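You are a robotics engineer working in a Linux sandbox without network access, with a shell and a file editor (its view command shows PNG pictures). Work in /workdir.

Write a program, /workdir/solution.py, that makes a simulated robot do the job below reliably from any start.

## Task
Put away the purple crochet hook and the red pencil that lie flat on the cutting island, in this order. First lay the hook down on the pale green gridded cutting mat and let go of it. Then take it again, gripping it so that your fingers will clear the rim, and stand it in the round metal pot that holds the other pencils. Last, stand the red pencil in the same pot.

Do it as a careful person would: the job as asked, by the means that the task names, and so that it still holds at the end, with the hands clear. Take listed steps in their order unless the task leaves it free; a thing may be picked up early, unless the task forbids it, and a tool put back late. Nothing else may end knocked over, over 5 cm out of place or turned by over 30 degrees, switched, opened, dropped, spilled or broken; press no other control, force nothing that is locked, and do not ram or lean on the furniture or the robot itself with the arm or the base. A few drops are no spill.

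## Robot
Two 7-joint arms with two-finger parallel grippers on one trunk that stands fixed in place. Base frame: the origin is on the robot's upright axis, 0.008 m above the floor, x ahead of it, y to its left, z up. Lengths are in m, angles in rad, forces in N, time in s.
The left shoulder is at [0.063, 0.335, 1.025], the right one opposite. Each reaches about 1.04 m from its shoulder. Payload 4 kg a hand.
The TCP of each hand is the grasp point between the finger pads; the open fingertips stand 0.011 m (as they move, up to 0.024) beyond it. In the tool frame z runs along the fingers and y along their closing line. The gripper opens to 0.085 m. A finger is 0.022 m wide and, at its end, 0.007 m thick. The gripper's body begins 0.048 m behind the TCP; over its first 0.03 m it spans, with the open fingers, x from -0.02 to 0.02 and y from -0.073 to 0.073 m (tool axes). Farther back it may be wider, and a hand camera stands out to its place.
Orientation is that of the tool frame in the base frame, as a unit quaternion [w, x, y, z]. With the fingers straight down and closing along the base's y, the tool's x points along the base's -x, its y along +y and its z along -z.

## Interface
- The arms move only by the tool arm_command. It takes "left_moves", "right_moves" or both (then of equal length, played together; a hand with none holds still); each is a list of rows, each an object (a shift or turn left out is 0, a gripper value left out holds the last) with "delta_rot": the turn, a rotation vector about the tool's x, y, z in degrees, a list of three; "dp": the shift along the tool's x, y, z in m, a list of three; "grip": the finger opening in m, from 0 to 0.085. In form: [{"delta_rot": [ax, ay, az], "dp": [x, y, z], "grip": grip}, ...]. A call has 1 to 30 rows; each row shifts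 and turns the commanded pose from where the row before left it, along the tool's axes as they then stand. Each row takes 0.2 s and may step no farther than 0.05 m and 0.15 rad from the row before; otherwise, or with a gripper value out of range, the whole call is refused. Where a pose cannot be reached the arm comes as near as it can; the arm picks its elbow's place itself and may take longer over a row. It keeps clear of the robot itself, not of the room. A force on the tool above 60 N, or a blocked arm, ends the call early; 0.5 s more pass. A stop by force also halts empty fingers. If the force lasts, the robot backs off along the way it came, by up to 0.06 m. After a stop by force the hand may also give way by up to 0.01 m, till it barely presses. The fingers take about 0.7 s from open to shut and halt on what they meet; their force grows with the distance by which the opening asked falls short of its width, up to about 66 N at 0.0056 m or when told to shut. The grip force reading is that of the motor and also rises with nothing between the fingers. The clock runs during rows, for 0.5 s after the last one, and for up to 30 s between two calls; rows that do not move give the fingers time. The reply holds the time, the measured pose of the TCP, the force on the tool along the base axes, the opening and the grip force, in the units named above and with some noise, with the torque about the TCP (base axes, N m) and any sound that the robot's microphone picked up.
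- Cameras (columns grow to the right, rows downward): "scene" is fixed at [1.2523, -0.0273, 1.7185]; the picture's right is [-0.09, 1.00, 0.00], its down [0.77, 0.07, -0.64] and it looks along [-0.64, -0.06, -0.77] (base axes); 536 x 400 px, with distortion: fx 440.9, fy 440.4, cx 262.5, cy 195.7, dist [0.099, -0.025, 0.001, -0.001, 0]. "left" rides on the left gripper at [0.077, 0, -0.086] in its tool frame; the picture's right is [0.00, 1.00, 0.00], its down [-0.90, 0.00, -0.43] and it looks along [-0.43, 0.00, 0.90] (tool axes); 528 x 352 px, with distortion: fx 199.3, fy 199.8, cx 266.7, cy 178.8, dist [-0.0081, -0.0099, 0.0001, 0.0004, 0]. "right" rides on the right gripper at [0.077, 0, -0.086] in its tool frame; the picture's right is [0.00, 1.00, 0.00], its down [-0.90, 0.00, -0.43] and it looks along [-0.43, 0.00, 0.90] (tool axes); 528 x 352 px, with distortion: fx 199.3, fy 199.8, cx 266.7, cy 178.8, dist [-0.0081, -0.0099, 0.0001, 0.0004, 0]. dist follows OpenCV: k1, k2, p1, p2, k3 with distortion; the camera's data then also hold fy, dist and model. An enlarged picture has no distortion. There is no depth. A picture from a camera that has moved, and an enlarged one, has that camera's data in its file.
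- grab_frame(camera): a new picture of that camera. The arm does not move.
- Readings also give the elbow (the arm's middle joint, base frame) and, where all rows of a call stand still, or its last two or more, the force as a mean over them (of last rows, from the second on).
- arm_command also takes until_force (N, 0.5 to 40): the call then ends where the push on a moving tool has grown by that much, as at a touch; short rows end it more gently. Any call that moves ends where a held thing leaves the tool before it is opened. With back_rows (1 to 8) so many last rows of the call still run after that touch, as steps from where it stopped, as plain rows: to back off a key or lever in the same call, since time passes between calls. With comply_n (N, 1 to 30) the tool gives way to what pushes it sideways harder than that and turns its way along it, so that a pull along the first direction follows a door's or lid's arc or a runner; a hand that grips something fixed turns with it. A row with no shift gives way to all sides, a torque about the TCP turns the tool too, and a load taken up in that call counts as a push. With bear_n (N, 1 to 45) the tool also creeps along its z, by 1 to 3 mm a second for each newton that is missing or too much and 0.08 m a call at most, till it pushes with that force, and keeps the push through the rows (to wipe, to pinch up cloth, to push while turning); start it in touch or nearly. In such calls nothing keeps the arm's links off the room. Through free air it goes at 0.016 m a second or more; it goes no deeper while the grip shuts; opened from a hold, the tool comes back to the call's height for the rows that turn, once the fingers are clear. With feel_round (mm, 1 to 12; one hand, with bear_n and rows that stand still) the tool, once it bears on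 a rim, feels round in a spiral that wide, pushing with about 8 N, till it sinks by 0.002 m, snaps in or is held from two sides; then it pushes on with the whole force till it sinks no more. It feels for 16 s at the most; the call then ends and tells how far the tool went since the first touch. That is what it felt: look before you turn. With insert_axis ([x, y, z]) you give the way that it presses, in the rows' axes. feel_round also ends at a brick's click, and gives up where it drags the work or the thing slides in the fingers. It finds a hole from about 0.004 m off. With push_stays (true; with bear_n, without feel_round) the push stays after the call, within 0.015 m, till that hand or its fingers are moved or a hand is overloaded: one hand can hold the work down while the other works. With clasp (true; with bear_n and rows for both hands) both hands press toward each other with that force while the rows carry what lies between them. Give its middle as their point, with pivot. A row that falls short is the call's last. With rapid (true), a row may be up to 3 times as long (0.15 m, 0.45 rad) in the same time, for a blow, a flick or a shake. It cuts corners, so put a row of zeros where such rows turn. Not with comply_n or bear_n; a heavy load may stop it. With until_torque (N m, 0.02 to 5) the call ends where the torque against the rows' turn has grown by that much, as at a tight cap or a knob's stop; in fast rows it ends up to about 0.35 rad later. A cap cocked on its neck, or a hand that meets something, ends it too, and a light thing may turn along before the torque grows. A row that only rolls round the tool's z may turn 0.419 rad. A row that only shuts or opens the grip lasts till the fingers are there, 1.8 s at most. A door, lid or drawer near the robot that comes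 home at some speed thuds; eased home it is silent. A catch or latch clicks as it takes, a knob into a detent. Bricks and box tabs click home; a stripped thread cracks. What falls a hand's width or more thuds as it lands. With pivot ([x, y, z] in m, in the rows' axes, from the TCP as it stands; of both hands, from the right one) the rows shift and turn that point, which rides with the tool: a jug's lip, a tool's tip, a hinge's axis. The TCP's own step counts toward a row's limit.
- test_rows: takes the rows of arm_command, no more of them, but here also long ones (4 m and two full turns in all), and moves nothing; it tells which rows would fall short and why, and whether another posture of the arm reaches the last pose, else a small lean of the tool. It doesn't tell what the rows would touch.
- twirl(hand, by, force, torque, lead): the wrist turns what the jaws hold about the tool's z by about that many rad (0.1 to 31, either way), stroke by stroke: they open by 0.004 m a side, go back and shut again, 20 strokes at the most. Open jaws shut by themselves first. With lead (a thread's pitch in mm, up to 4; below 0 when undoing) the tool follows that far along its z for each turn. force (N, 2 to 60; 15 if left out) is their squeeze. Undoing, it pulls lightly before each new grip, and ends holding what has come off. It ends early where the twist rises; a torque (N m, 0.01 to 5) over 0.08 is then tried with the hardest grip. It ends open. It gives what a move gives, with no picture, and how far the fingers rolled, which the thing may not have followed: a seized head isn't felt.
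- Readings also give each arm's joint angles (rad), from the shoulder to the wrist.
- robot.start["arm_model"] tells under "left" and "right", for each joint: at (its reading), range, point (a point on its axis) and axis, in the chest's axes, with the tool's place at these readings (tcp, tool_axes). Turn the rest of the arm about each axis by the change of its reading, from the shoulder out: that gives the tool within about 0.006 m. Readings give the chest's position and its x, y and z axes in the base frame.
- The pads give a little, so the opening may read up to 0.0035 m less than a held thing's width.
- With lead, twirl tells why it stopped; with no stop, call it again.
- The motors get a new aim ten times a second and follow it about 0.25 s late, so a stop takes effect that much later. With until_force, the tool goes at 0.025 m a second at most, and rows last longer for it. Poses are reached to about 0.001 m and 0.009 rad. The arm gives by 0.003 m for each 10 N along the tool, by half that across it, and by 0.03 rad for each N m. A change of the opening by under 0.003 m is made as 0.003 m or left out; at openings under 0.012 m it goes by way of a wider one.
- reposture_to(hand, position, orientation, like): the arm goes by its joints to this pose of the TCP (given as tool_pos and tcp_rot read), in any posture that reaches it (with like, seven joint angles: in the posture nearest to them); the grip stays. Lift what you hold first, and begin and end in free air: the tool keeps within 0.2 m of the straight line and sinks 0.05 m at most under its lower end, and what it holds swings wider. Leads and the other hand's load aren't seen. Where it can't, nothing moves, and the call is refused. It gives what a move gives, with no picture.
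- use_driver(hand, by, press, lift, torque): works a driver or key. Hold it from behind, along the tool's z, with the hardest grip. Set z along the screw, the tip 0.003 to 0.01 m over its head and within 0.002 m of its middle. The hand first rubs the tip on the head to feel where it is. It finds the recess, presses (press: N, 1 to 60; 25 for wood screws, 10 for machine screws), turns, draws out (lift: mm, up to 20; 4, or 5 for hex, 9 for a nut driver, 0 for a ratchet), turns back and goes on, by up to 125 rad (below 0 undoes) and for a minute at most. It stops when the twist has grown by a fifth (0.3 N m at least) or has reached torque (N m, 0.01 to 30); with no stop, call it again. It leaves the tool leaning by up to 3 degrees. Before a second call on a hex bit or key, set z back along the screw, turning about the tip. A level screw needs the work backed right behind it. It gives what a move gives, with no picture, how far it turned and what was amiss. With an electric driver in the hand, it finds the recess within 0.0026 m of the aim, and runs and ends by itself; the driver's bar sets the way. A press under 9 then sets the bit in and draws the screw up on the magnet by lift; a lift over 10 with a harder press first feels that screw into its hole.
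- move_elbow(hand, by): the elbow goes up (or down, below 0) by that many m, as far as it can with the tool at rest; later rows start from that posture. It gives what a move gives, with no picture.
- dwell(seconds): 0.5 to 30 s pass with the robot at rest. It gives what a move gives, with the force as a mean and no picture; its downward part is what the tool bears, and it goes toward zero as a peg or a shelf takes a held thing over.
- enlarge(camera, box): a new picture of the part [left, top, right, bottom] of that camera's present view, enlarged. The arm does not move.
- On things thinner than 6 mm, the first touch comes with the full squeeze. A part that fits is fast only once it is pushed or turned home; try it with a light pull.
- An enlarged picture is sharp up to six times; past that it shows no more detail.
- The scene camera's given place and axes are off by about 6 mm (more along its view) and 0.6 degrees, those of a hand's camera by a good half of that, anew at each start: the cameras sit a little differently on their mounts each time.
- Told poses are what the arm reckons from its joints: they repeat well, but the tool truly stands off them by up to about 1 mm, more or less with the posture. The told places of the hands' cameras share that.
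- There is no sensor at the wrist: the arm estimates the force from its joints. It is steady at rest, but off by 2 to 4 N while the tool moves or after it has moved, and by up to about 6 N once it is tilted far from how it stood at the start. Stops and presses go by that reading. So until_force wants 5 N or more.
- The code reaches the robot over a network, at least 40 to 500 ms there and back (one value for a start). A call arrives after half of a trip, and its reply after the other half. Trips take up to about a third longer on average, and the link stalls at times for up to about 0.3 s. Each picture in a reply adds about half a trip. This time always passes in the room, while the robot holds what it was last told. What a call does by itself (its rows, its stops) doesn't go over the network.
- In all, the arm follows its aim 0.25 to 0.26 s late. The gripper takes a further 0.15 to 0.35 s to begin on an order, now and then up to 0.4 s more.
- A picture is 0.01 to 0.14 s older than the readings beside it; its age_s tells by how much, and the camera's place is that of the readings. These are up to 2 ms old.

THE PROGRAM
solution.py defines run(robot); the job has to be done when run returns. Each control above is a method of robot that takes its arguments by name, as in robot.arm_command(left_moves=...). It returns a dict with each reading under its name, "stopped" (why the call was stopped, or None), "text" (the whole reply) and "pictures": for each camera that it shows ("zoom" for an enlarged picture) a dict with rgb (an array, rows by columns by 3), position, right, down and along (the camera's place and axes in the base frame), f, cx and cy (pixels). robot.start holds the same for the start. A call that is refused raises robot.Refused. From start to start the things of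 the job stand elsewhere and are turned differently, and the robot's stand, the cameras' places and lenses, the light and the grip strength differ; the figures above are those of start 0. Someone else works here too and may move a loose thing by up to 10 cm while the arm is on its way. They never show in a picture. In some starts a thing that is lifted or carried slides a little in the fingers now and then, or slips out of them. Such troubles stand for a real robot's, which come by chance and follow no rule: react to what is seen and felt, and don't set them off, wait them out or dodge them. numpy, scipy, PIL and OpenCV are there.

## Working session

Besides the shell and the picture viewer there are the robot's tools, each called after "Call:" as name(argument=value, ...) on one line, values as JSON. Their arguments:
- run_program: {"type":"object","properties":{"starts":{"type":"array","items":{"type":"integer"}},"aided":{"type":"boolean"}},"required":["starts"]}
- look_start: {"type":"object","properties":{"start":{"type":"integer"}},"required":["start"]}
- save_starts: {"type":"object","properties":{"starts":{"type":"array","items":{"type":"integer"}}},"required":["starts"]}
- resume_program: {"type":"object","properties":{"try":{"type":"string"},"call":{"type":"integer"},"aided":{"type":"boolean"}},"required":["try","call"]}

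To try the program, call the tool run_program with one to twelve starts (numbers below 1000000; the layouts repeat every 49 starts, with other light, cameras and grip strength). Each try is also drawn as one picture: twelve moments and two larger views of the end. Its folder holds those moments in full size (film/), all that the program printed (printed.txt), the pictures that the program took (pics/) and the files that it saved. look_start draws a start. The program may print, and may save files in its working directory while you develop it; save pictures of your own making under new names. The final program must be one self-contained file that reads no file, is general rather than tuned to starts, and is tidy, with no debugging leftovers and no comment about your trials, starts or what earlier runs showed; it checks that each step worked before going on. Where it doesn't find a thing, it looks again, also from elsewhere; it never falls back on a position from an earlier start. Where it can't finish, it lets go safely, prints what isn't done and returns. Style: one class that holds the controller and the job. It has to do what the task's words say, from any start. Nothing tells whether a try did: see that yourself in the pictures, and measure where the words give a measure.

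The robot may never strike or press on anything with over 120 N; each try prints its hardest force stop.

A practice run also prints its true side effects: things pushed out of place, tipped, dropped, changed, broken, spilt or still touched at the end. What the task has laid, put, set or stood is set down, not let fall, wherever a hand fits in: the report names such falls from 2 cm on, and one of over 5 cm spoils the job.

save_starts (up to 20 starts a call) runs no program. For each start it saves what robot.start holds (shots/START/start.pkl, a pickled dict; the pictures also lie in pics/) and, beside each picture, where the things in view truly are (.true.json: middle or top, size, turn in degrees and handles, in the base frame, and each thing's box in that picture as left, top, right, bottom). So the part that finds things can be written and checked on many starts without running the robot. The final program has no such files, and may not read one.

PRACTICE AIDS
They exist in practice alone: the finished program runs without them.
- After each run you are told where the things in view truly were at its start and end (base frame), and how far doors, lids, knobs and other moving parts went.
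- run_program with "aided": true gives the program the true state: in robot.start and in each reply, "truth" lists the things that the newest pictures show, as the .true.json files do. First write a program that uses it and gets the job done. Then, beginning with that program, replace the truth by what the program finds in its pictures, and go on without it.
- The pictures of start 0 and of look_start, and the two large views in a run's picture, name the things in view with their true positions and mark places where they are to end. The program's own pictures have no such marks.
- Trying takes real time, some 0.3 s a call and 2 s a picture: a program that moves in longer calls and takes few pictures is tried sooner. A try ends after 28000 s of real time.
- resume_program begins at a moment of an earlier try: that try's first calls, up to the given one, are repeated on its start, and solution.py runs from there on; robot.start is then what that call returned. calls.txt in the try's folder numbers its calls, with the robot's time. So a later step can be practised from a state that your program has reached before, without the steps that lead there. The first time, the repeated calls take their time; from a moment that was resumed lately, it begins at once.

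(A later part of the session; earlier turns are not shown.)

```bash
cd /workdir; for s in 0 2 16 7; do echo "== $s"; cut -c1-230 runs/010_start$s/dbg.txt; done
```

```text
== 0
[19 23] find_pot [0.69   0.158  0.9199] [0.57 0.25] [ 0.   0.  -2.1]
[19 23] find_rod hook [ 0.7246  0.0505  0.9254 -1.7995  0.    ] [10.   10.    0.99  0.35] err al -1.6 ac 0.7 z -1.6 an -0.1
[19 23] find_rod pencil [0.6453 0.0152 0.9239 1.6682 0.    ] [11.   11.    0.99  0.28] err al 0.7 ac -0.6 z -2.1 an -0.4
[31 66] find_pot [0.691  0.157  0.9199] [0.57 0.32] [ 1.  -1.  -2.1]
[31 66] find_pencils 6
[31 66] choose_grasp hook right reach 0.050 turn 180 pitch 30 roll 0 [ 0.1 14.3]
[41 90] touch True [ 0.7112 -0.0034  0.9477  1.3428  0.523   0.0021] q[-0.   1.1 -1.1  0.8  0.6  1.2  0.7] F[-0.5, 1.9, 1.0] w0.0284
[45 94] measure_hold hook w0.0121 reach 0.0510 pitch 30.0 [1.02 1.   0.  ] centre err along -1.2 across 0.4 y 0.3
[47 101] MOVED sewing pattern [0.694, -0.654, 0.989] -173.0 -> [0.693, -0.664, 0.969] -172.0 0 /lay/travel
[47 101] MOVED sewing pattern [0.693, -0.664, 0.969] -172.0 -> [0.686, -0.661, 0.939] -171.0 0 /lay/travel
[47 101] MOVED sewing pattern [0.686, -0.661, 0.939] -171.0 -> [0.686, -0.664, 0.949] -179.0 0 /lay/travel
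[48 101] MOVED sewing pattern [0.686, -0.664, 0.949] -179.0 -> [0.694, -0.654, 0.989] -173.0 0 /lay/check_hold/measure_hold
[48 101] MOVED sewing pattern [0.694, -0.654, 0.989] -173.0 -> [0.693, -0.664, 0.969] -172.0 0 /lay/check_hold/measure_hold
[48 101] MOVED sewing pattern [0.693, -0.664, 0.969] -172.0 -> [0.686, -0.661, 0.939] -171.0 0 /lay/check_hold/measure_hold
[48 101] MOVED sewing pattern [0.686, -0.661, 0.939] -171.0 -> [0.686, -0.664, 0.949] -179.0 0 /lay/check_hold/measure_hold
[48 101] measure_hold hook w0.0121 reach 0.0495 pitch 18.0 [  1.13  -1.5  -12.03] centre err along -2.4 across 3.6 y 0.3
[49 103] MOVED sewing pattern [0.686, -0.664, 0.949] -179.0 -> [0.694, -0.654, 0.989] -173.0 0 /lay
[49 103] MOVED sewing pattern [0.694, -0.654, 0.989] -173.0 -> [0.686, -0.661, 0.939] -171.0 0 /lay
[49 103] MOVED sewing pattern [0.686, -0.661, 0.939] -171.0 -> [0.693, -0.664, 0.969] -172.0 0 /lay
[49 103] MOVED sewing pattern [0.693, -0.664, 0.969] -172.0 -> [0.686, -0.664, 0.949] -179.0 0 /lay
[50 104] MOVED sewing pattern [0.686, -0.664, 0.949] -179.0 -> [0.694, -0.654, 0.989] -173.0 0 /lay
[50 104] MOVED sewing pattern [0.694, -0.654, 0.989] -173.0 -> [0.686, -0.661, 0.939] -171.0 0 /lay
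[50 104] MOVED sewing pattern [0.686, -0.661, 0.939] -171.0 -> [0.693, -0.664, 0.969] -172.0 0 /lay
[50 104] MOVED sewing pattern [0.693, -0.664, 0.969] -172.0 -> [0.686, -0.664, 0.949] -179.0 0 /lay
[51 106] MOVED sewing pattern [0.686, -0.664, 0.949] -179.0 -> [0.694, -0.654, 0.989] -173.0 0 /lay/touch
[51 106] MOVED sewing pattern [0.694, -0.654, 0.989] -173.0 -> [0.686, -0.661, 0.939] -171.0 0 /lay/touch
[51 106] MOVED sewing pattern [0.686, -0.661, 0.939] -171.0 -> [0.693, -0.664, 0.969] -172.0 0 /lay/touch
[51 106] MOVED sewing pattern [0.693, -0.664, 0.969] -172.0 -> [0.686, -0.664, 0.949] -179.0 0 /lay/touch
[51 106] touch True [ 0.6992 -0.3659  0.9626 -1.0977  0.3218 -0.0013] q[-0.   0.8 -0.2  1.   0.5  1.3 -1.4] F[-0.5, -0.3, 1.8] w0.0121
[52 107] MOVED sewing pattern [0.686, -0.664, 0.949] -179.0 -> [0.694, -0.654, 0.989] -173.0 0 /lay
[52 107] MOVED sewing pattern [0.694, -0.654, 0.989] -173.0 -> [0.686, -0.661, 0.939] -171.0 0 /lay
[52 107] MOVED sewing pattern [0.686, -0.661, 0.939] -171.0 -> [0.693, -0.664, 0.969] -172.0 0 /lay
[52 107] MOVED sewing pattern [0.693, -0.664, 0.969] -172.0 -> [0.686, -0.664, 0.949] -179.0 0 /lay
[53 108] MOVED sewing pattern [0.686, -0.664, 0.949] -179.0 -> [0.694, -0.654, 0.989] -173.0 0 /lay
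[53 108] MOVED sewing pattern [0.694, -0.654, 0.989] -173.0 -> [0.686, -0.661, 0.939] -171.0 0 /lay
[53 108] MOVED sewing pattern [0.686, -0.661, 0.939] -171.0 -> [0.693, -0.664, 0.969] -172.0 0 /lay
[53 108] MOVED sewing pattern [0.693, -0.664, 0.969] -172.0 -> [0.686, -0.664, 0.949] -179.0 0 /lay
[54 110] MOVED sewing pattern [0.686, -0.664, 0.949] -179.0 -> [0.694, -0.654, 0.989] -173.0 0 /lay
[54 110] MOVED sewing pattern [0.694, -0.654, 0.989] -173.0 -> [0.686, -0.661, 0.939] -171.0 0 /lay
[54 110] MOVED sewing pattern [0.686, -0.661, 0.939] -171.0 -> [0.693, -0.664, 0.969] -172.0 0 /lay
[54 110] MOVED sewing pattern [0.693, -0.664, 0.969] -172.0 -> [0.686, -0.664, 0.949] -179.0 0 /lay
[55 111] MOVED sewing pattern [0.686, -0.664, 0.949] -179.0 -> [0.694, -0.654, 0.989] -173.0 0 /lay
[55 111] MOVED sewing pattern [0.694, -0.654, 0.989] -173.0 -> [0.693, -0.664, 0.969] -172.0 0 /lay
[55 111] MOVED sewing pattern [0.693, -0.664, 0.969] -172.0 -> [0.686, -0.661, 0.939] -171.0 0 /lay
[55 111] MOVED sewing pattern [0.686, -0.661, 0.939] -171.0 -> [0.686, -0.664, 0.949] -179.0 0 /lay
[55 111] choose_grasp hook left reach 0.132 turn 180 pitch 50 roll 0 [0. 5.]
[56 111] MOVED sewing pattern [0.686, -0.664, 0.949] -179.0 -> [0.694, -0.654, 0.989] -173.0 0 /pick/travel
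[56 111] MOVED sewing pattern [0.694, -0.654, 0.989] -173.0 -> [0.693, -0.664, 0.969] -172.0 0 /pick/travel
[56 111] MOVED sewing pattern [0.693, -0.664, 0.969] -172.0 -> [0.686, -0.661, 0.939] -171.0 0 /pick/travel
[56 111] MOVED sewing pattern [0.686, -0.661, 0.939] -171.0 -> [0.686, -0.664, 0.949] -179.0 0 /pick/travel
[61 129] MOVED sewing pattern [0.686, -0.664, 0.949] -179.0 -> [0.694, -0.654, 0.989] -173.0 0 /pick/travel
[61 129] MOVED sewing pattern [0.694, -0.654, 0.989] -173.0 -> [0.686, -0.661, 0.939] -171.0 0 /pick/travel
[61 129] MOVED sewing pattern [0.686, -0.661, 0.939] -171.0 -> [0.693, -0.664, 0.969] -172.0 0 /pick/travel
[62 129] MOVED sewing pattern [0.693, -0.664, 0.969] -172.0 -> [0.694, -0.654, 0.989] -173.0 0 /pick
[62 129] MOVED sewing pattern [0.694, -0.654, 0.989] -173.0 -> [0.686, -0.661, 0.939] -171.0 0 /pick
[62 129] MOVED sewing pattern [0.686, -0.661, 0.939] -171.0 -> [0.693, -0.664, 0.969] -172.0 0 /pick
[62 129] !! pick: the hook has moved
the hook has moved
[63 129] MOVED sewing pattern [0.693, -0.664, 0.969] -172.0 -> [0.694, -0.654, 0.989] -173.0 0 /locate/travel
[63 129] MOVED sewing pattern [0.694, -0.654, 0.989] -173.0 -> [0.686, -0.661, 0.939] -171.0 0 /locate/travel
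[63 129] MOVED sewing pattern [0.686, -0.661, 0.939] -171.0 -> [0.693, -0.664, 0.969] -172.0 0 /locate/travel
[67 142] MOVED sewing pattern [0.693, -0.664, 0.969] -172.0 -> [0.694, -0.654, 0.989] -173.0 0 /locate/travel
[67 142] MOVED sewing pattern [0.694, -0.654, 0.989] -173.0 -> [0.693, -0.664, 0.969] -172.0 0 /locate/travel
[67 142] MOVED sewing pattern [0.693, -0.664, 0.969] -172.0 -> [0.695, -0.674, 0.979] -169.0 0 /locate/travel
[67 142] MOVED sewing pattern [0.695, -0.674, 0.979] -169.0 -> [0.686, -0.664, 0.949] -179.0 0 /locate/travel
[67 142] MOVED sewing pattern [0.686, -0.664, 0.949] -179.0 -> [0.697, -0.673, 0.959] -166.0 0 /locate/travel
[68 144] MOVED sewing pattern [0.697, -0.673, 0.959] -166.0 -> [0.694, -0.654, 0.989] -173.0 0 /locate
[68 144] MOVED sewing pattern [0.694, -0.654, 0.989] -173.0 -> [0.693, -0.664, 0.969] -172.0 0 /locate
[68 144] MOVED sewing pattern [0.693, -0.664, 0.969] -172.0 -> [0.695, -0.674, 0.979] -169.0 0 /locate
[68 144] MOVED sewing pattern [0.695, -0.674, 0.979] -169.0 -> [0.686, -0.664, 0.949] -179.0 0 /locate
[68 144] MOVED sewing pattern [0.686, -0.664, 0.949] -179.0 -> [0.697, -0.673, 0.959] -166.0 0 /locate
[69 144] MOVED sewing pattern [0.697, -0.673, 0.959] -166.0 -> [0.694, -0.654, 0.989] -173.0 0 /locate
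[69 144] MOVED sewing pattern [0.694, -0.654, 0.989] -173.0 -> [0.693, -0.664, 0.969] -172.0 0 /locate
[69 144] MOVED sewing pattern [0.693, -0.664, 0.969] -172.0 -> [0.695, -0.674, 0.979] -169.0 0 /locate
[69 144] MOVED sewing pattern [0.695, -0.674, 0.979] -169.0 -> [0.686, -0.664, 0.949] -179.0 0 /locate
[69 144] MOVED sewing pattern [0.686, -0.664, 0.949] -179.0 -> [0.697, -0.673, 0.959] -166.0 0 /locate
[70 146] MOVED sewing pattern [0.697, -0.673, 0.959] -166.0 -> [0.694, -0.654, 0.989] -173.0 0 /locate
[73 149] MOVED sewing pattern [0.694, -0.654, 0.989] -173.0 -> [0.693, -0.664, 0.969] -172.0 0 /locate
[73 149] MOVED sewing pattern [0.693, -0.664, 0.969] -172.0 -> [0.695, -0.674, 0.979] -169.0 0 /locate
[73 149] MOVED sewing pattern [0.695, -0.674, 0.979] -169.0 -> [0.686, -0.664, 0.949] -179.0 0 /locate
[73 149] MOVED sewing pattern [0.686, -0.664, 0.949] -179.0 -> [0.697, -0.673, 0.959] -166.0 0 /locate
[74 149] MOVED sewing pattern [0.697, -0.673, 0.959] -166.0 -> [0.694, -0.654, 0.989] -173.0 0 /locate
[74 149] MOVED sewing pattern [0.694, -0.654, 0.989] -173.0 -> [0.693, -0.664, 0.969] -172.0 0 /locate
[74 149] MOVED sewing pattern [0.693, -0.664, 0.969] -172.0 -> [0.695, -0.674, 0.979] -169.0 0 /locate
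[74 149] MOVED sewing pattern [0.695, -0.674, 0.979] -169.0 -> [0.686, -0.664, 0.949] -179.0 0 /locate
[74 149] MOVED sewing pattern [0.686, -0.664, 0.949] -179.0 -> [0.697, -0.673, 0.959] -166.0 0 /locate
[75 151] MOVED sewing pattern [0.697, -0.673, 0.959] -166.0 -> [0.694, -0.654, 0.989] -173.0 0 /locate
[75 151] MOVED sewing pattern [0.694, -0.654, 0.989] -173.0 -> [0.693, -0.664, 0.969] -172.0 0 /locate
[75 151] MOVED sewing pattern [0.693, -0.664, 0.969] -172.0 -> [0.695, -0.674, 0.979] -169.0 0 /locate
[75 151] MOVED sewing pattern [0.695, -0.674, 0.979] -169.0 -> [0.686, -0.664, 0.949] -179.0 0 /locate
[75 151] MOVED sewing pattern [0.686, -0.664, 0.949] -179.0 -> [0.697, -0.673, 0.959] -166.0 0 /locate
[75 151] MOVED sewing pattern [0.697, -0.673, 0.959] -166.0 -> [0.686, -0.661, 0.939] -171.0 0 /locate
[76 151] MOVED sewing pattern [0.686, -0.661, 0.939] -171.0 -> [0.694, -0.654, 0.989] -173.0 0 /locate
[76 151] MOVED sewing pattern [0.694, -0.654, 0.989] -173.0 -> [0.693, -0.664, 0.969] -172.0 0 /locate
[76 151] MOVED sewing pattern [0.693, -0.664, 0.969] -172.0 -> [0.695, -0.674, 0.979] -169.0 0 /locate
[76 151] MOVED sewing pattern [0.695, -0.674, 0.979] -169.0 -> [0.686, -0.664, 0.949] -179.0 0 /locate
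[76 151] MOVED sewing pattern [0.686, -0.664, 0.949] -179.0 -> [0.697, -0.673, 0.959] -166.0 0 /locate
[76 151] MOVED sewing pattern [0.697, -0.673, 0.959] -166.0 -> [0.686, -0.661, 0.939] -171.0 0 /locate
[76 151] find_rod hook [ 0.7239 -0.4038  0.9284  2.1774  0.    ] [4.   4.   0.98 0.33] err al 2.2 ac -0.6 z -1.6 an -0.2
[76 151] choose_grasp hook left reach 0.132 turn 180 pitch 50 roll 0 [0. 5.]
[77 151] MOVED sewing pattern [0.686, -0.661, 0.939] -171.0 -> [0.694, -0.654, 0.989] -173.0 0 /pick/travel
[77 151] MOVED sewing pattern [0.694, -0.654, 0.989] -173.0 -> [0.693, -0.664, 0.969] -172.0 0 /pick/travel
[77 151] MOVED sewing pattern [0.693, -0.664, 0.969] -172.0 -> [0.695, -0.674, 0.979] -169.0 0 /pick/travel
[77 151] MOVED sewing pattern [0.695, -0.674, 0.979] -169.0 -> [0.686, -0.664, 0.949] -179.0 0 /pick/travel
[77 151] MOVED sewing pattern [0.686, -0.664, 0.949] -179.0 -> [0.697, -0.673, 0.959] -166.0 0 /pick/travel
[77 151] MOVED sewing pattern [0.697, -0.673, 0.959] -166.0 -> [0.686, -0.661, 0.939] -171.0 0 /pick/travel
[80 166] MOVED sewing pattern [0.686, -0.661, 0.939] -171.0 -> [0.694, -0.654, 0.989] -173.0 0 /pick/travel
[80 166] MOVED sewing pattern [0.694, -0.654, 0.989] -173.0 -> [0.686, -0.661, 0.939] -171.0 0 /pick/travel
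[80 166] MOVED sewing pattern [0.686, -0.661, 0.939] -171.0 -> [0.686, -0.664, 0.949] -179.0 0 /pick/travel
[81 167] MOVED sewing pattern [0.686, -0.664, 0.949] -179.0 -> [0.694, -0.654, 0.989] -173.0 0 /pick/travel
[81 167] MOVED sewing pattern [0.694, -0.654, 0.989] -173.0 -> [0.686, -0.661, 0.939] -171.0 0 /pick/travel
[81 167] MOVED sewing pattern [0.686, -0.661, 0.939] -171.0 -> [0.686, -0.664, 0.949] -179.0 0 /pick/travel
[82 167] MOVED sewing pattern [0.686, -0.664, 0.949] -179.0 -> [0.694, -0.654, 0.989] -173.0 0 /pick
[82 167] MOVED sewing pattern [0.694, -0.654, 0.989] -173.0 -> [0.686, -0.661, 0.939] -171.0 0 /pick
[82 167] MOVED sewing pattern [0.686, -0.661, 0.939] -171.0 -> [0.686, -0.664, 0.949] -179.0 0 /pick
[83 169] MOVED sewing pattern [0.686, -0.664, 0.949] -179.0 -> [0.694, -0.654, 0.989] -173.0 0 /pick
[83 169] MOVED sewing pattern [0.694, -0.654, 0.989] -173.0 -> [0.686, -0.661, 0.939] -171.0 0 /pick
[83 169] MOVED sewing pattern [0.686, -0.661, 0.939] -171.0 -> [0.686, -0.664, 0.949] -179.0 0 /pick
[84 172] MOVED sewing pattern [0.686, -0.664, 0.949] -179.0 -> [0.694, -0.654, 0.989] -173.0 0 /pick/touch
[84 172] MOVED sewing pattern [0.694, -0.654, 0.989] -173.0 -> [0.686, -0.661, 0.939] -171.0 0 /pick/touch
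[84 172] touch False [ 0.6459 -0.2906  0.9496 -0.9614  0.8812 -0.0032] q[ 0.6  0.9 -0.3  1.1  0.   0.3  0.2] F[0.9, 1.1, 6.5] w0.0223
[85 174] MOVED sewing pattern [0.686, -0.661, 0.939] -171.0 -> [0.694, -0.654, 0.989] -173.0 0 /pick
[85 174] MOVED sewing pattern [0.694, -0.654, 0.989] -173.0 -> [0.686, -0.661, 0.939] -171.0 0 /pick
[86 176] MOVED sewing pattern [0.686, -0.661, 0.939] -171.0 -> [0.694, -0.654, 0.989] -173.0 0 /pick
[86 176] MOVED sewing pattern [0.694, -0.654, 0.989] -173.0 -> [0.686, -0.661, 0.939] -171.0 0 /pick
[86 176] MOVED sewing pattern [0.686, -0.661, 0.939] -171.0 -> [0.686, -0.664, 0.949] -179.0 0 /pick
[87 177] MOVED sewing pattern [0.686, -0.664, 0.949] -179.0 -> [0.694, -0.654, 0.989] -173.0 0 /pick
[87 177] MOVED sewing pattern [0.694, -0.654, 0.989] -173.0 -> [0.686, -0.661, 0.939] -171.0 0 /pick
[87 177] MOVED sewing pattern [0.686, -0.661, 0.939] -171.0 -> [0.686, -0.664, 0.949] -179.0 0 /pick
[88 177] MOVED sewing pattern [0.686, -0.664, 0.949] -179.0 -> [0.694, -0.654, 0.989] -173.0 0 /check_hold/measure_hold
[88 177] MOVED sewing pattern [0.694, -0.654, 0.989] -173.0 -> [0.686, -0.661, 0.939] -171.0 0 /check_hold/measure_hold
[88 177] MOVED sewing pattern [0.686, -0.661, 0.939] -171.0 -> [0.693, -0.664, 0.969] -172.0 0 /check_hold/measure_hold
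[88 177] measure_hold hook w0.0059 reach 0.1320 pitch 51.1 [1.15 0.   1.15] centre err along 4.0 across 1.0 y 1.2
[89 177] MOVED sewing pattern [0.693, -0.664, 0.969] -172.0 -> [0.694, -0.654, 0.989] -173.0 0 /stand/travel
[89 177] MOVED sewing pattern [0.694, -0.654, 0.989] -173.0 -> [0.686, -0.661, 0.939] -171.0 0 /stand/travel
[89 177] MOVED sewing pattern [0.686, -0.661, 0.939] -171.0 -> [0.693, -0.664, 0.969] -172.0 0 /stand/travel
[93 189] measure_hold hook w0.0059 reach 0.1325 pitch 54.6 [1.2  0.5  3.44] centre err along 2.9 across 2.6 y 0.6
[95 200] touch True [ 0.6604  0.1933  1.0656  2.2664 -0.7407  0.0057] q[ 0.3  0.5  0.6  1.5 -1.1  1.  -1.6] F[1.2, -0.2, 0.1] w0.0059 cost 5.0 dz -0.1
[108 221] find_pot [0.691  0.157  0.9199] [0.56 0.32] [ 1.  -1.  -2.1]
[108 221] find_standing hook 1.00
[108 221] find_pencils 6
   FINAL hook [-19.  26.  16.] span 0.144 105
[108 221] choose_grasp pencil right reach 0.014 turn 0 pitch 40 roll 0 [0.2 1.5]
[118 251] touch True [ 0.6439  0.0214  0.9469  1.672   0.6982 -0.0008] q[-0.1  1.2 -1.2  1.   0.4  1.1  1.1] F[-0.4, 2.1, 1.4] w0.0256
[122 255] measure_hold pencil w0.0088 reach 0.0135 pitch 42.9 [ 1.31 -0.5   2.86] centre err along -0.7 across -3.2 y 0.7
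[127 269] measure_hold pencil w0.0088 reach 0.0135 pitch 42.9 [1.27 0.   0.  ] centre err along -1.1 across -3.6 y 0.6
[129 279] touch True [ 0.6619  0.1003  1.0724 -1.5853 -1.0192 -0.1622] q[-0.   0.9 -0.7  1.1 -0.5  0.9 -1.6] F[-1.4, 1.4, 0.8] w0.0088 cost 1.6 dz 2.8
< truncated lines 150-302 >
..., 0.966] -94.0 -> [1.27, -0.062, 0.986] -87.0 0 /lay
[55 101] MOVED sewing pattern [1.27, -0.062, 0.986] -87.0 -> [1.279, -0.058, 0.976] -81.0 0 /lay
[55 101] MOVED sewing pattern [1.279, -0.058, 0.976] -81.0 -> [1.28, -0.061, 0.996] -84.0 0 /lay
[56 105] MOVED sewing pattern [1.28, -0.061, 0.996] -84.0 -> [1.26, -0.06, 1.006] -88.0 0 /lay/touch
[56 105] MOVED sewing pattern [1.26, -0.06, 1.006] -88.0 -> [1.266, -0.068, 0.956] -87.0 0 /lay/touch
[56 105] MOVED sewing pattern [1.266, -0.068, 0.956] -87.0 -> [1.269, -0.069, 0.966] -94.0 0 /lay/touch
[56 105] MOVED sewing pattern [1.269, -0.069, 0.966] -94.0 -> [1.27, -0.062, 0.986] -87.0 0 /lay/touch
[56 105] MOVED sewing pattern [1.27, -0.062, 0.986] -87.0 -> [1.279, -0.058, 0.976] -81.0 0 /lay/touch
[56 105] touch False [ 0.9185 -0.0323  0.9769 -0.2238  1.0118  0.0067] q[ 0.7  1.2  0.9  0.8 -1.   0.5  0.2] F[-1.8, 0.4, -0.6] w0.0121
[56 105] !! lay: there is nothing to lay the hook on
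there is nothing to lay the hook on
[57 106] MOVED sewing pattern [1.279, -0.058, 0.976] -81.0 -> [1.26, -0.06, 1.006] -88.0 0 /recover
[57 106] MOVED sewing pattern [1.26, -0.06, 1.006] -88.0 -> [1.266, -0.068, 0.956] -87.0 0 /recover
[57 106] MOVED sewing pattern [1.266, -0.068, 0.956] -87.0 -> [1.27, -0.062, 0.986] -87.0 0 /recover
[57 106] MOVED sewing pattern [1.27, -0.062, 0.986] -87.0 -> [1.269, -0.069, 0.966] -94.0 0 /recover
[57 106] MOVED sewing pattern [1.269, -0.069, 0.966] -94.0 -> [1.279, -0.058, 0.976] -81.0 0 /recover
[57 106] MOVED sewing pattern [1.279, -0.058, 0.976] -81.0 -> [1.28, -0.061, 0.996] -84.0 0 /recover
[58 106] MOVED sewing pattern [1.28, -0.061, 0.996] -84.0 -> [1.26, -0.06, 1.006] -88.0 0 /check_hold/measure_hold
[58 106] MOVED sewing pattern [1.26, -0.06, 1.006] -88.0 -> [1.266, -0.068, 0.956] -87.0 0 /check_hold/measure_hold
[58 106] MOVED sewing pattern [1.266, -0.068, 0.956] -87.0 -> [1.27, -0.062, 0.986] -87.0 0 /check_hold/measure_hold
[58 106] MOVED sewing pattern [1.27, -0.062, 0.986] -87.0 -> [1.269, -0.069, 0.966] -94.0 0 /check_hold/measure_hold
[58 106] MOVED sewing pattern [1.269, -0.069, 0.966] -94.0 -> [1.279, -0.058, 0.976] -81.0 0 /check_hold/measure_hold
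[58 106] MOVED sewing pattern [1.279, -0.058, 0.976] -81.0 -> [1.28, -0.061, 0.996] -84.0 0 /check_hold/measure_hold
[58 106] measure_hold hook w0.0121 reach 0.0505 pitch 57.4 [ 1.14 -1.    0.57] centre err along 0.5 across -5.6 y 0.2
[59 106] MOVED sewing pattern [1.28, -0.061, 0.996] -84.0 -> [1.26, -0.06, 1.006] -88.0 0 /lay/travel
[59 106] MOVED sewing pattern [1.26, -0.06, 1.006] -88.0 -> [1.266, -0.068, 0.956] -87.0 0 /lay/travel
[59 106] MOVED sewing pattern [1.266, -0.068, 0.956] -87.0 -> [1.27, -0.062, 0.986] -87.0 0 /lay/travel
[59 106] MOVED sewing pattern [1.27, -0.062, 0.986] -87.0 -> [1.269, -0.069, 0.966] -94.0 0 /lay/travel
[59 106] MOVED sewing pattern [1.269, -0.069, 0.966] -94.0 -> [1.279, -0.058, 0.976] -81.0 0 /lay/travel
[59 106] MOVED sewing pattern [1.279, -0.058, 0.976] -81.0 -> [1.28, -0.061, 0.996] -84.0 0 /lay/travel
[60 108] MOVED sewing pattern [1.28, -0.061, 0.996] -84.0 -> [1.26, -0.06, 1.006] -88.0 0 /lay/travel
[60 108] MOVED sewing pattern [1.26, -0.06, 1.006] -88.0 -> [1.266, -0.068, 0.956] -87.0 0 /lay/travel
[60 108] MOVED sewing pattern [1.266, -0.068, 0.956] -87.0 -> [1.27, -0.062, 0.986] -87.0 0 /lay/travel
[60 108] MOVED sewing pattern [1.27, -0.062, 0.986] -87.0 -> [1.269, -0.069, 0.966] -94.0 0 /lay/travel
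[60 108] MOVED sewing pattern [1.269, -0.069, 0.966] -94.0 -> [1.279, -0.058, 0.976] -81.0 0 /lay/travel
[60 108] MOVED sewing pattern [1.279, -0.058, 0.976] -81.0 -> [1.28, -0.061, 0.996] -84.0 0 /lay/travel
[61 108] MOVED sewing pattern [1.28, -0.061, 0.996] -84.0 -> [1.26, -0.06, 1.006] -88.0 0 /lay/check_hold/measure_hold
[61 108] MOVED sewing pattern [1.26, -0.06, 1.006] -88.0 -> [1.266, -0.068, 0.956] -87.0 0 /lay/check_hold/measure_hold
[61 108] MOVED sewing pattern [1.266, -0.068, 0.956] -87.0 -> [1.27, -0.062, 0.986] -87.0 0 /lay/check_hold/measure_hold
[61 108] MOVED sewing pattern [1.27, -0.062, 0.986] -87.0 -> [1.269, -0.069, 0.966] -94.0 0 /lay/check_hold/measure_hold
[61 108] MOVED sewing pattern [1.269, -0.069, 0.966] -94.0 -> [1.279, -0.058, 0.976] -81.0 0 /lay/check_hold/measure_hold
[61 108] MOVED sewing pattern [1.279, -0.058, 0.976] -81.0 -> [1.28, -0.061, 0.996] -84.0 0 /lay/check_hold/measure_hold
[61 108] measure_hold hook w0.0121 reach 0.0510 pitch 58.6 [1.15 0.5  1.15] centre err along 0.9 across -6.5 y 0.1
[62 110] MOVED sewing pattern [1.28, -0.061, 0.996] -84.0 -> [1.26, -0.06, 1.006] -88.0 0 /lay
[62 110] MOVED sewing pattern [1.26, -0.06, 1.006] -88.0 -> [1.266, -0.068, 0.956] -87.0 0 /lay
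[62 110] MOVED sewing pattern [1.266, -0.068, 0.956] -87.0 -> [1.269, -0.069, 0.966] -94.0 0 /lay
[62 110] MOVED sewing pattern [1.269, -0.069, 0.966] -94.0 -> [1.27, -0.062, 0.986] -87.0 0 /lay
[62 110] MOVED sewing pattern [1.27, -0.062, 0.986] -87.0 -> [1.279, -0.058, 0.976] -81.0 0 /lay
[63 113] MOVED sewing pattern [1.279, -0.058, 0.976] -81.0 -> [1.26, -0.06, 1.006] -88.0 0 /lay/touch
[63 113] MOVED sewing pattern [1.26, -0.06, 1.006] -88.0 -> [1.266, -0.068, 0.956] -87.0 0 /lay/touch
[63 113] MOVED sewing pattern [1.266, -0.068, 0.956] -87.0 -> [1.269, -0.069, 0.966] -94.0 0 /lay/touch
[63 113] MOVED sewing pattern [1.269, -0.069, 0.966] -94.0 -> [1.27, -0.062, 0.986] -87.0 0 /lay/touch
[63 113] MOVED sewing pattern [1.27, -0.062, 0.986] -87.0 -> [1.279, -0.058, 0.976] -81.0 0 /lay/touch
[63 113] touch False [ 0.9181 -0.0314  0.9779 -0.223   1.0459  0.0056] q[ 0.7  1.2  0.9  0.8 -1.   0.4  0.2] F[-0.8, -0.5, -0.4] w0.0121
[63 113] !! lay: there is nothing to lay the hook on
there is nothing to lay the hook on
[64 115] MOVED sewing pattern [1.279, -0.058, 0.976] -81.0 -> [1.26, -0.06, 1.006] -88.0 0 /recover
[64 115] MOVED sewing pattern [1.26, -0.06, 1.006] -88.0 -> [1.266, -0.068, 0.956] -87.0 0 /recover
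[64 115] MOVED sewing pattern [1.266, -0.068, 0.956] -87.0 -> [1.27, -0.062, 0.986] -87.0 0 /recover
[64 115] MOVED sewing pattern [1.27, -0.062, 0.986] -87.0 -> [1.269, -0.069, 0.966] -94.0 0 /recover
[64 115] MOVED sewing pattern [1.269, -0.069, 0.966] -94.0 -> [1.279, -0.058, 0.976] -81.0 0 /recover
[64 115] MOVED sewing pattern [1.279, -0.058, 0.976] -81.0 -> [1.28, -0.061, 0.996] -84.0 0 /recover
[65 115] MOVED sewing pattern [1.28, -0.061, 0.996] -84.0 -> [1.26, -0.06, 1.006] -88.0 0 /check_hold/measure_hold
[65 115] MOVED sewing pattern [1.26, -0.06, 1.006] -88.0 -> [1.266, -0.068, 0.956] -87.0 0 /check_hold/measure_hold
[65 115] MOVED sewing pattern [1.266, -0.068, 0.956] -87.0 -> [1.27, -0.062, 0.986] -87.0 0 /check_hold/measure_hold
[65 115] MOVED sewing pattern [1.27, -0.062, 0.986] -87.0 -> [1.269, -0.069, 0.966] -94.0 0 /check_hold/measure_hold
[65 115] MOVED sewing pattern [1.269, -0.069, 0.966] -94.0 -> [1.279, -0.058, 0.976] -81.0 0 /check_hold/measure_hold
[65 115] MOVED sewing pattern [1.279, -0.058, 0.976] -81.0 -> [1.28, -0.061, 0.996] -84.0 0 /check_hold/measure_hold
[65 115] measure_hold hook w0.0121 reach 0.0510 pitch 62.0 [1.15 0.   3.44] centre err along 0.8 across -7.7 y -0.6
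[66 115] MOVED sewing pattern [1.28, -0.061, 0.996] -84.0 -> [1.26, -0.06, 1.006] -88.0 0 /lay/travel
[66 115] MOVED sewing pattern [1.26, -0.06, 1.006] -88.0 -> [1.266, -0.068, 0.956] -87.0 0 /lay/travel
[66 115] MOVED sewing pattern [1.266, -0.068, 0.956] -87.0 -> [1.27, -0.062, 0.986] -87.0 0 /lay/travel
[66 115] MOVED sewing pattern [1.27, -0.062, 0.986] -87.0 -> [1.269, -0.069, 0.966] -94.0 0 /lay/travel
[66 115] MOVED sewing pattern [1.269, -0.069, 0.966] -94.0 -> [1.279, -0.058, 0.976] -81.0 0 /lay/travel
[66 115] MOVED sewing pattern [1.279, -0.058, 0.976] -81.0 -> [1.28, -0.061, 0.996] -84.0 0 /lay/travel
[67 116] MOVED sewing pattern [1.28, -0.061, 0.996] -84.0 -> [1.26, -0.06, 1.006] -88.0 0 /lay/travel
[67 116] MOVED sewing pattern [1.26, -0.06, 1.006] -88.0 -> [1.266, -0.068, 0.956] -87.0 0 /lay/travel
[67 116] MOVED sewing pattern [1.266, -0.068, 0.956] -87.0 -> [1.27, -0.062, 0.986] -87.0 0 /lay/travel
[67 116] MOVED sewing pattern [1.27, -0.062, 0.986] -87.0 -> [1.269, -0.069, 0.966] -94.0 0 /lay/travel
[67 116] MOVED sewing pattern [1.269, -0.069, 0.966] -94.0 -> [1.279, -0.058, 0.976] -81.0 0 /lay/travel
[67 116] MOVED sewing pattern [1.279, -0.058, 0.976] -81.0 -> [1.28, -0.061, 0.996] -84.0 0 /lay/travel
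[68 116] MOVED sewing pattern [1.28, -0.061, 0.996] -84.0 -> [1.26, -0.06, 1.006] -88.0 0 /lay/check_hold/measure_hold
[68 116] MOVED sewing pattern [1.26, -0.06, 1.006] -88.0 -> [1.266, -0.068, 0.956] -87.0 0 /lay/check_hold/measure_hold
[68 116] MOVED sewing pattern [1.266, -0.068, 0.956] -87.0 -> [1.27, -0.062, 0.986] -87.0 0 /lay/check_hold/measure_hold
[68 116] MOVED sewing pattern [1.27, -0.062, 0.986] -87.0 -> [1.269, -0.069, 0.966] -94.0 0 /lay/check_hold/measure_hold
[68 116] MOVED sewing pattern [1.269, -0.069, 0.966] -94.0 -> [1.279, -0.058, 0.976] -81.0 0 /lay/check_hold/measure_hold
[68 116] MOVED sewing pattern [1.279, -0.058, 0.976] -81.0 -> [1.28, -0.061, 0.996] -84.0 0 /lay/check_hold/measure_hold
[68 116] measure_hold hook w0.0121 reach 0.0510 pitch 61.5 [ 1.14  0.   -0.57] centre err along 0.7 across -6.4 y -0.3
[69 118] MOVED sewing pattern [1.28, -0.061, 0.996] -84.0 -> [1.26, -0.06, 1.006] -88.0 0 /lay
[69 118] MOVED sewing pattern [1.26, -0.06, 1.006] -88.0 -> [1.266, -0.068, 0.956] -87.0 0 /lay
[69 118] MOVED sewing pattern [1.266, -0.068, 0.956] -87.0 -> [1.269, -0.069, 0.966] -94.0 0 /lay
[69 118] MOVED sewing pattern [1.269, -0.069, 0.966] -94.0 -> [1.27, -0.062, 0.986] -87.0 0 /lay
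[69 118] MOVED sewing pattern [1.27, -0.062, 0.986] -87.0 -> [1.279, -0.058, 0.976] -81.0 0 /lay
[70 119] MOVED sewing pattern [1.279, -0.058, 0.976] -81.0 -> [1.26, -0.06, 1.006] -88.0 0 /lay
[70 119] MOVED sewing pattern [1.26, -0.06, 1.006] -88.0 -> [1.266, -0.068, 0.956] -87.0 0 /lay
[70 119] MOVED sewing pattern [1.266, -0.068, 0.956] -87.0 -> [1.269, -0.069, 0.966] -94.0 0 /lay
[70 119] MOVED sewing pattern [1.269, -0.069, 0.966] -94.0 -> [1.27, -0.062, 0.986] -87.0 0 /lay
[70 119] MOVED sewing pattern [1.27, -0.062, 0.986] -87.0 -> [1.279, -0.058, 0.976] -81.0 0 /lay
[70 119] !! lay: the left arm fell short of its goal
the left arm fell short of its goal
[71 121] MOVED sewing pattern [1.279, -0.058, 0.976] -81.0 -> [1.26, -0.06, 1.006] -88.0 0 /recover
[71 121] MOVED sewing pattern [1.26, -0.06, 1.006] -88.0 -> [1.266, -0.068, 0.956] -87.0 0 /recover
[71 121] MOVED sewing pattern [1.266, -0.068, 0.956] -87.0 -> [1.27, -0.062, 0.986] -87.0 0 /recover
[71 121] MOVED sewing pattern [1.27, -0.062, 0.986] -87.0 -> [1.269, -0.069, 0.966] -94.0 0 /recover
[71 121] MOVED sewing pattern [1.269, -0.069, 0.966] -94.0 -> [1.28, -0.061, 0.996] -84.0 0 /recover
[71 121] MOVED sewing pattern [1.28, -0.061, 0.996] -84.0 -> [1.279, -0.058, 0.976] -81.0 0 /recover
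[72 121] MOVED sewing pattern [1.279, -0.058, 0.976] -81.0 -> [1.26, -0.06, 1.006] -88.0 0 /check_hold/measure_hold
[72 121] MOVED sewing pattern [1.26, -0.06, 1.006] -88.0 -> [1.266, -0.068, 0.956] -87.0 0 /check_hold/measure_hold
[72 121] MOVED sewing pattern [1.266, -0.068, 0.956] -87.0 -> [1.27, -0.062, 0.986] -87.0 0 /check_hold/measure_hold
[72 121] MOVED sewing pattern [1.27, -0.062, 0.986] -87.0 -> [1.269, -0.069, 0.966] -94.0 0 /check_hold/measure_hold
[72 121] MOVED sewing pattern [1.269, -0.069, 0.966] -94.0 -> [1.28, -0.061, 0.996] -84.0 0 /check_hold/measure_hold
[72 121] MOVED sewing pattern [1.28, -0.061, 0.996] -84.0 -> [1.279, -0.058, 0.976] -81.0 0 /check_hold/measure_hold
[72 121] measure_hold hook w0.0121 reach 0.0510 pitch 62.0 [1.14 0.   0.57] centre err along 0.8 across -8.0 y -0.2
[73 121] MOVED sewing pattern [1.279, -0.058, 0.976] -81.0 -> [1.26, -0.06, 1.006] -88.0 0 /lay/travel
[73 121] MOVED sewing pattern [1.26, -0.06, 1.006] -88.0 -> [1.266, -0.068, 0.956] -87.0 0 /lay/travel
[73 121] MOVED sewing pattern [1.266, -0.068, 0.956] -87.0 -> [1.27, -0.062, 0.986] -87.0 0 /lay/travel
[73 121] MOVED sewing pattern [1.27, -0.062, 0.986] -87.0 -> [1.269, -0.069, 0.966] -94.0 0 /lay/travel
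[73 121] MOVED sewing pattern [1.269, -0.069, 0.966] -94.0 -> [1.28, -0.061, 0.996] -84.0 0 /lay/travel
[73 121] MOVED sewing pattern [1.28, -0.061, 0.996] -84.0 -> [1.279, -0.058, 0.976] -81.0 0 /lay/travel
[75 124] measure_hold hook w0.0121 reach 0.0510 pitch 62.0 [1.21 0.   0.  ] centre err along 1.3 across -8.0 y -0.9
[78 130] touch True [ 0.7738  0.017   0.9694 -1.328   1.0835  0.0006] q[-0.1  1.1 -0.3  0.9 -0.9  1.   1.7] F[-2.2, -1.0, -0.8] w0.0121
[82 134] choose_grasp hook left reach 0.132 turn 180 pitch 50 roll 0 [0.2 3.9]
[90 150] touch True [ 0.7536  0.0926  0.9667 -1.3248  0.877  -0.0005] q[-0.1  1.  -0.2  1.  -0.7  1.1  1.6] F[-2.1, -3.6, 0.1] w0.0224
[94 154] measure_hold hook w0.0059 reach 0.1355 pitch 56.3 [1.25 3.5  6.3 ] centre err along 3.8 across 1.4 y 0.9
[99 166] measure_hold hook w0.0059 reach 0.1345 pitch 58.0 [ 1.26 -1.    1.72] centre err along 2.3 across 1.9 y 1.8
[102 177] touch False [ 0.4763  0.0286  1.0911  1.9214 -0.4298  0.0006] q[ 0.8  0.3  0.5  1.5 -0.5  1.1 -2.1] F[-4.1, -1.3, 3.1] w0.0059 cost 4.5 dz -3.3
[117 198] find_pot [0.473 0.038 0.941] [0.47 0.22] [1. 0. 2.]
[117 198] find_standing hook 1.00
[117 198] find_pencils 6
   FINAL hook [ 12. -27.  16.] span 0.143 72
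[117 198] choose_grasp pencil right reach 0.040 turn 180 pitch -12 roll 0 [0.  9.5]
[126 225] touch True [ 0.5507 -0.0483  0.9652 -0.0239 -0.2085  0.0025] q[ 0.4  0.8 -0.1  0.9 -0.   1.6 -0.5] F[-0.7, -1.1, 1.3] w0.0249
[130 229] measure_hold pencil w0.0088 reach 0.0385 pitch -13.7 [ 1.1  -1.5  -1.72] centre err along 1.4 across 1.5 y -0.8
[133 235] measure_hold pencil w0.0088 reach 0.0380 pitch -13.1 [ 0.95 -0.5   0.57] centre err along 1.9 across 0.9 y -0.5
[135 240] touch True [ 0.6727 -0.0349  0.9664 -1.6529 -0.2302 -0.0076] q[ 0.4  0.9  0.2  0.7 -0.3  1.4 -1.9] F[1.7, 0.9, 0.9] w0.0088
[138 244] choose_grasp pencil right reach 0.014 turn 0 pitch 50 roll 0 [0.2 0.9]
[144 269] touch True [ 0.6698 -0.0707  0.9634  1.4967  0.869  -0.0016] q[-0.4  1.  -1.   1.2 -0.1  0.9  1.4] F[2.7, -0.4, 1.3] w0.0253
[148 273] measure_hold pencil w0.0088 reach -0.0030 pitch 55.7 [  0.89 -17.     5.73] centre err along -17.9 across -6.6 y 1.5
[152 281] measure_hold pencil w0.0077 reach 0.0130 pitch 52.3 [ 1.06 16.   -3.44] centre err along -1.2 across -0.9 y 0.0
[154 292] touch True [ 0.423   0.0699  1.096   2.4476 -0.8491  0.0374] q[ 1.   0.7 -0.5  1.1  1.1  1.9  1. ] F[0.7, 2.7, -1.6] w0.0077 cost 1.1 dz -1.5
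[170 315] find_pot [0.473 0.039 0.941] [0.42 0.23] [1. 1. 2.]
[170 315] find_standing hook 1.00
[170 315] find_standing pencil 0.88
[170 315] find_pencils 6
   FINAL hook [ 12. -27.  16.] span 0.143 72
   FINAL pencil [-27.  14.  21.] span 0.156 163
END 320.0 172 standing {'hook', 'pencil'} cpu 74.310212432
```

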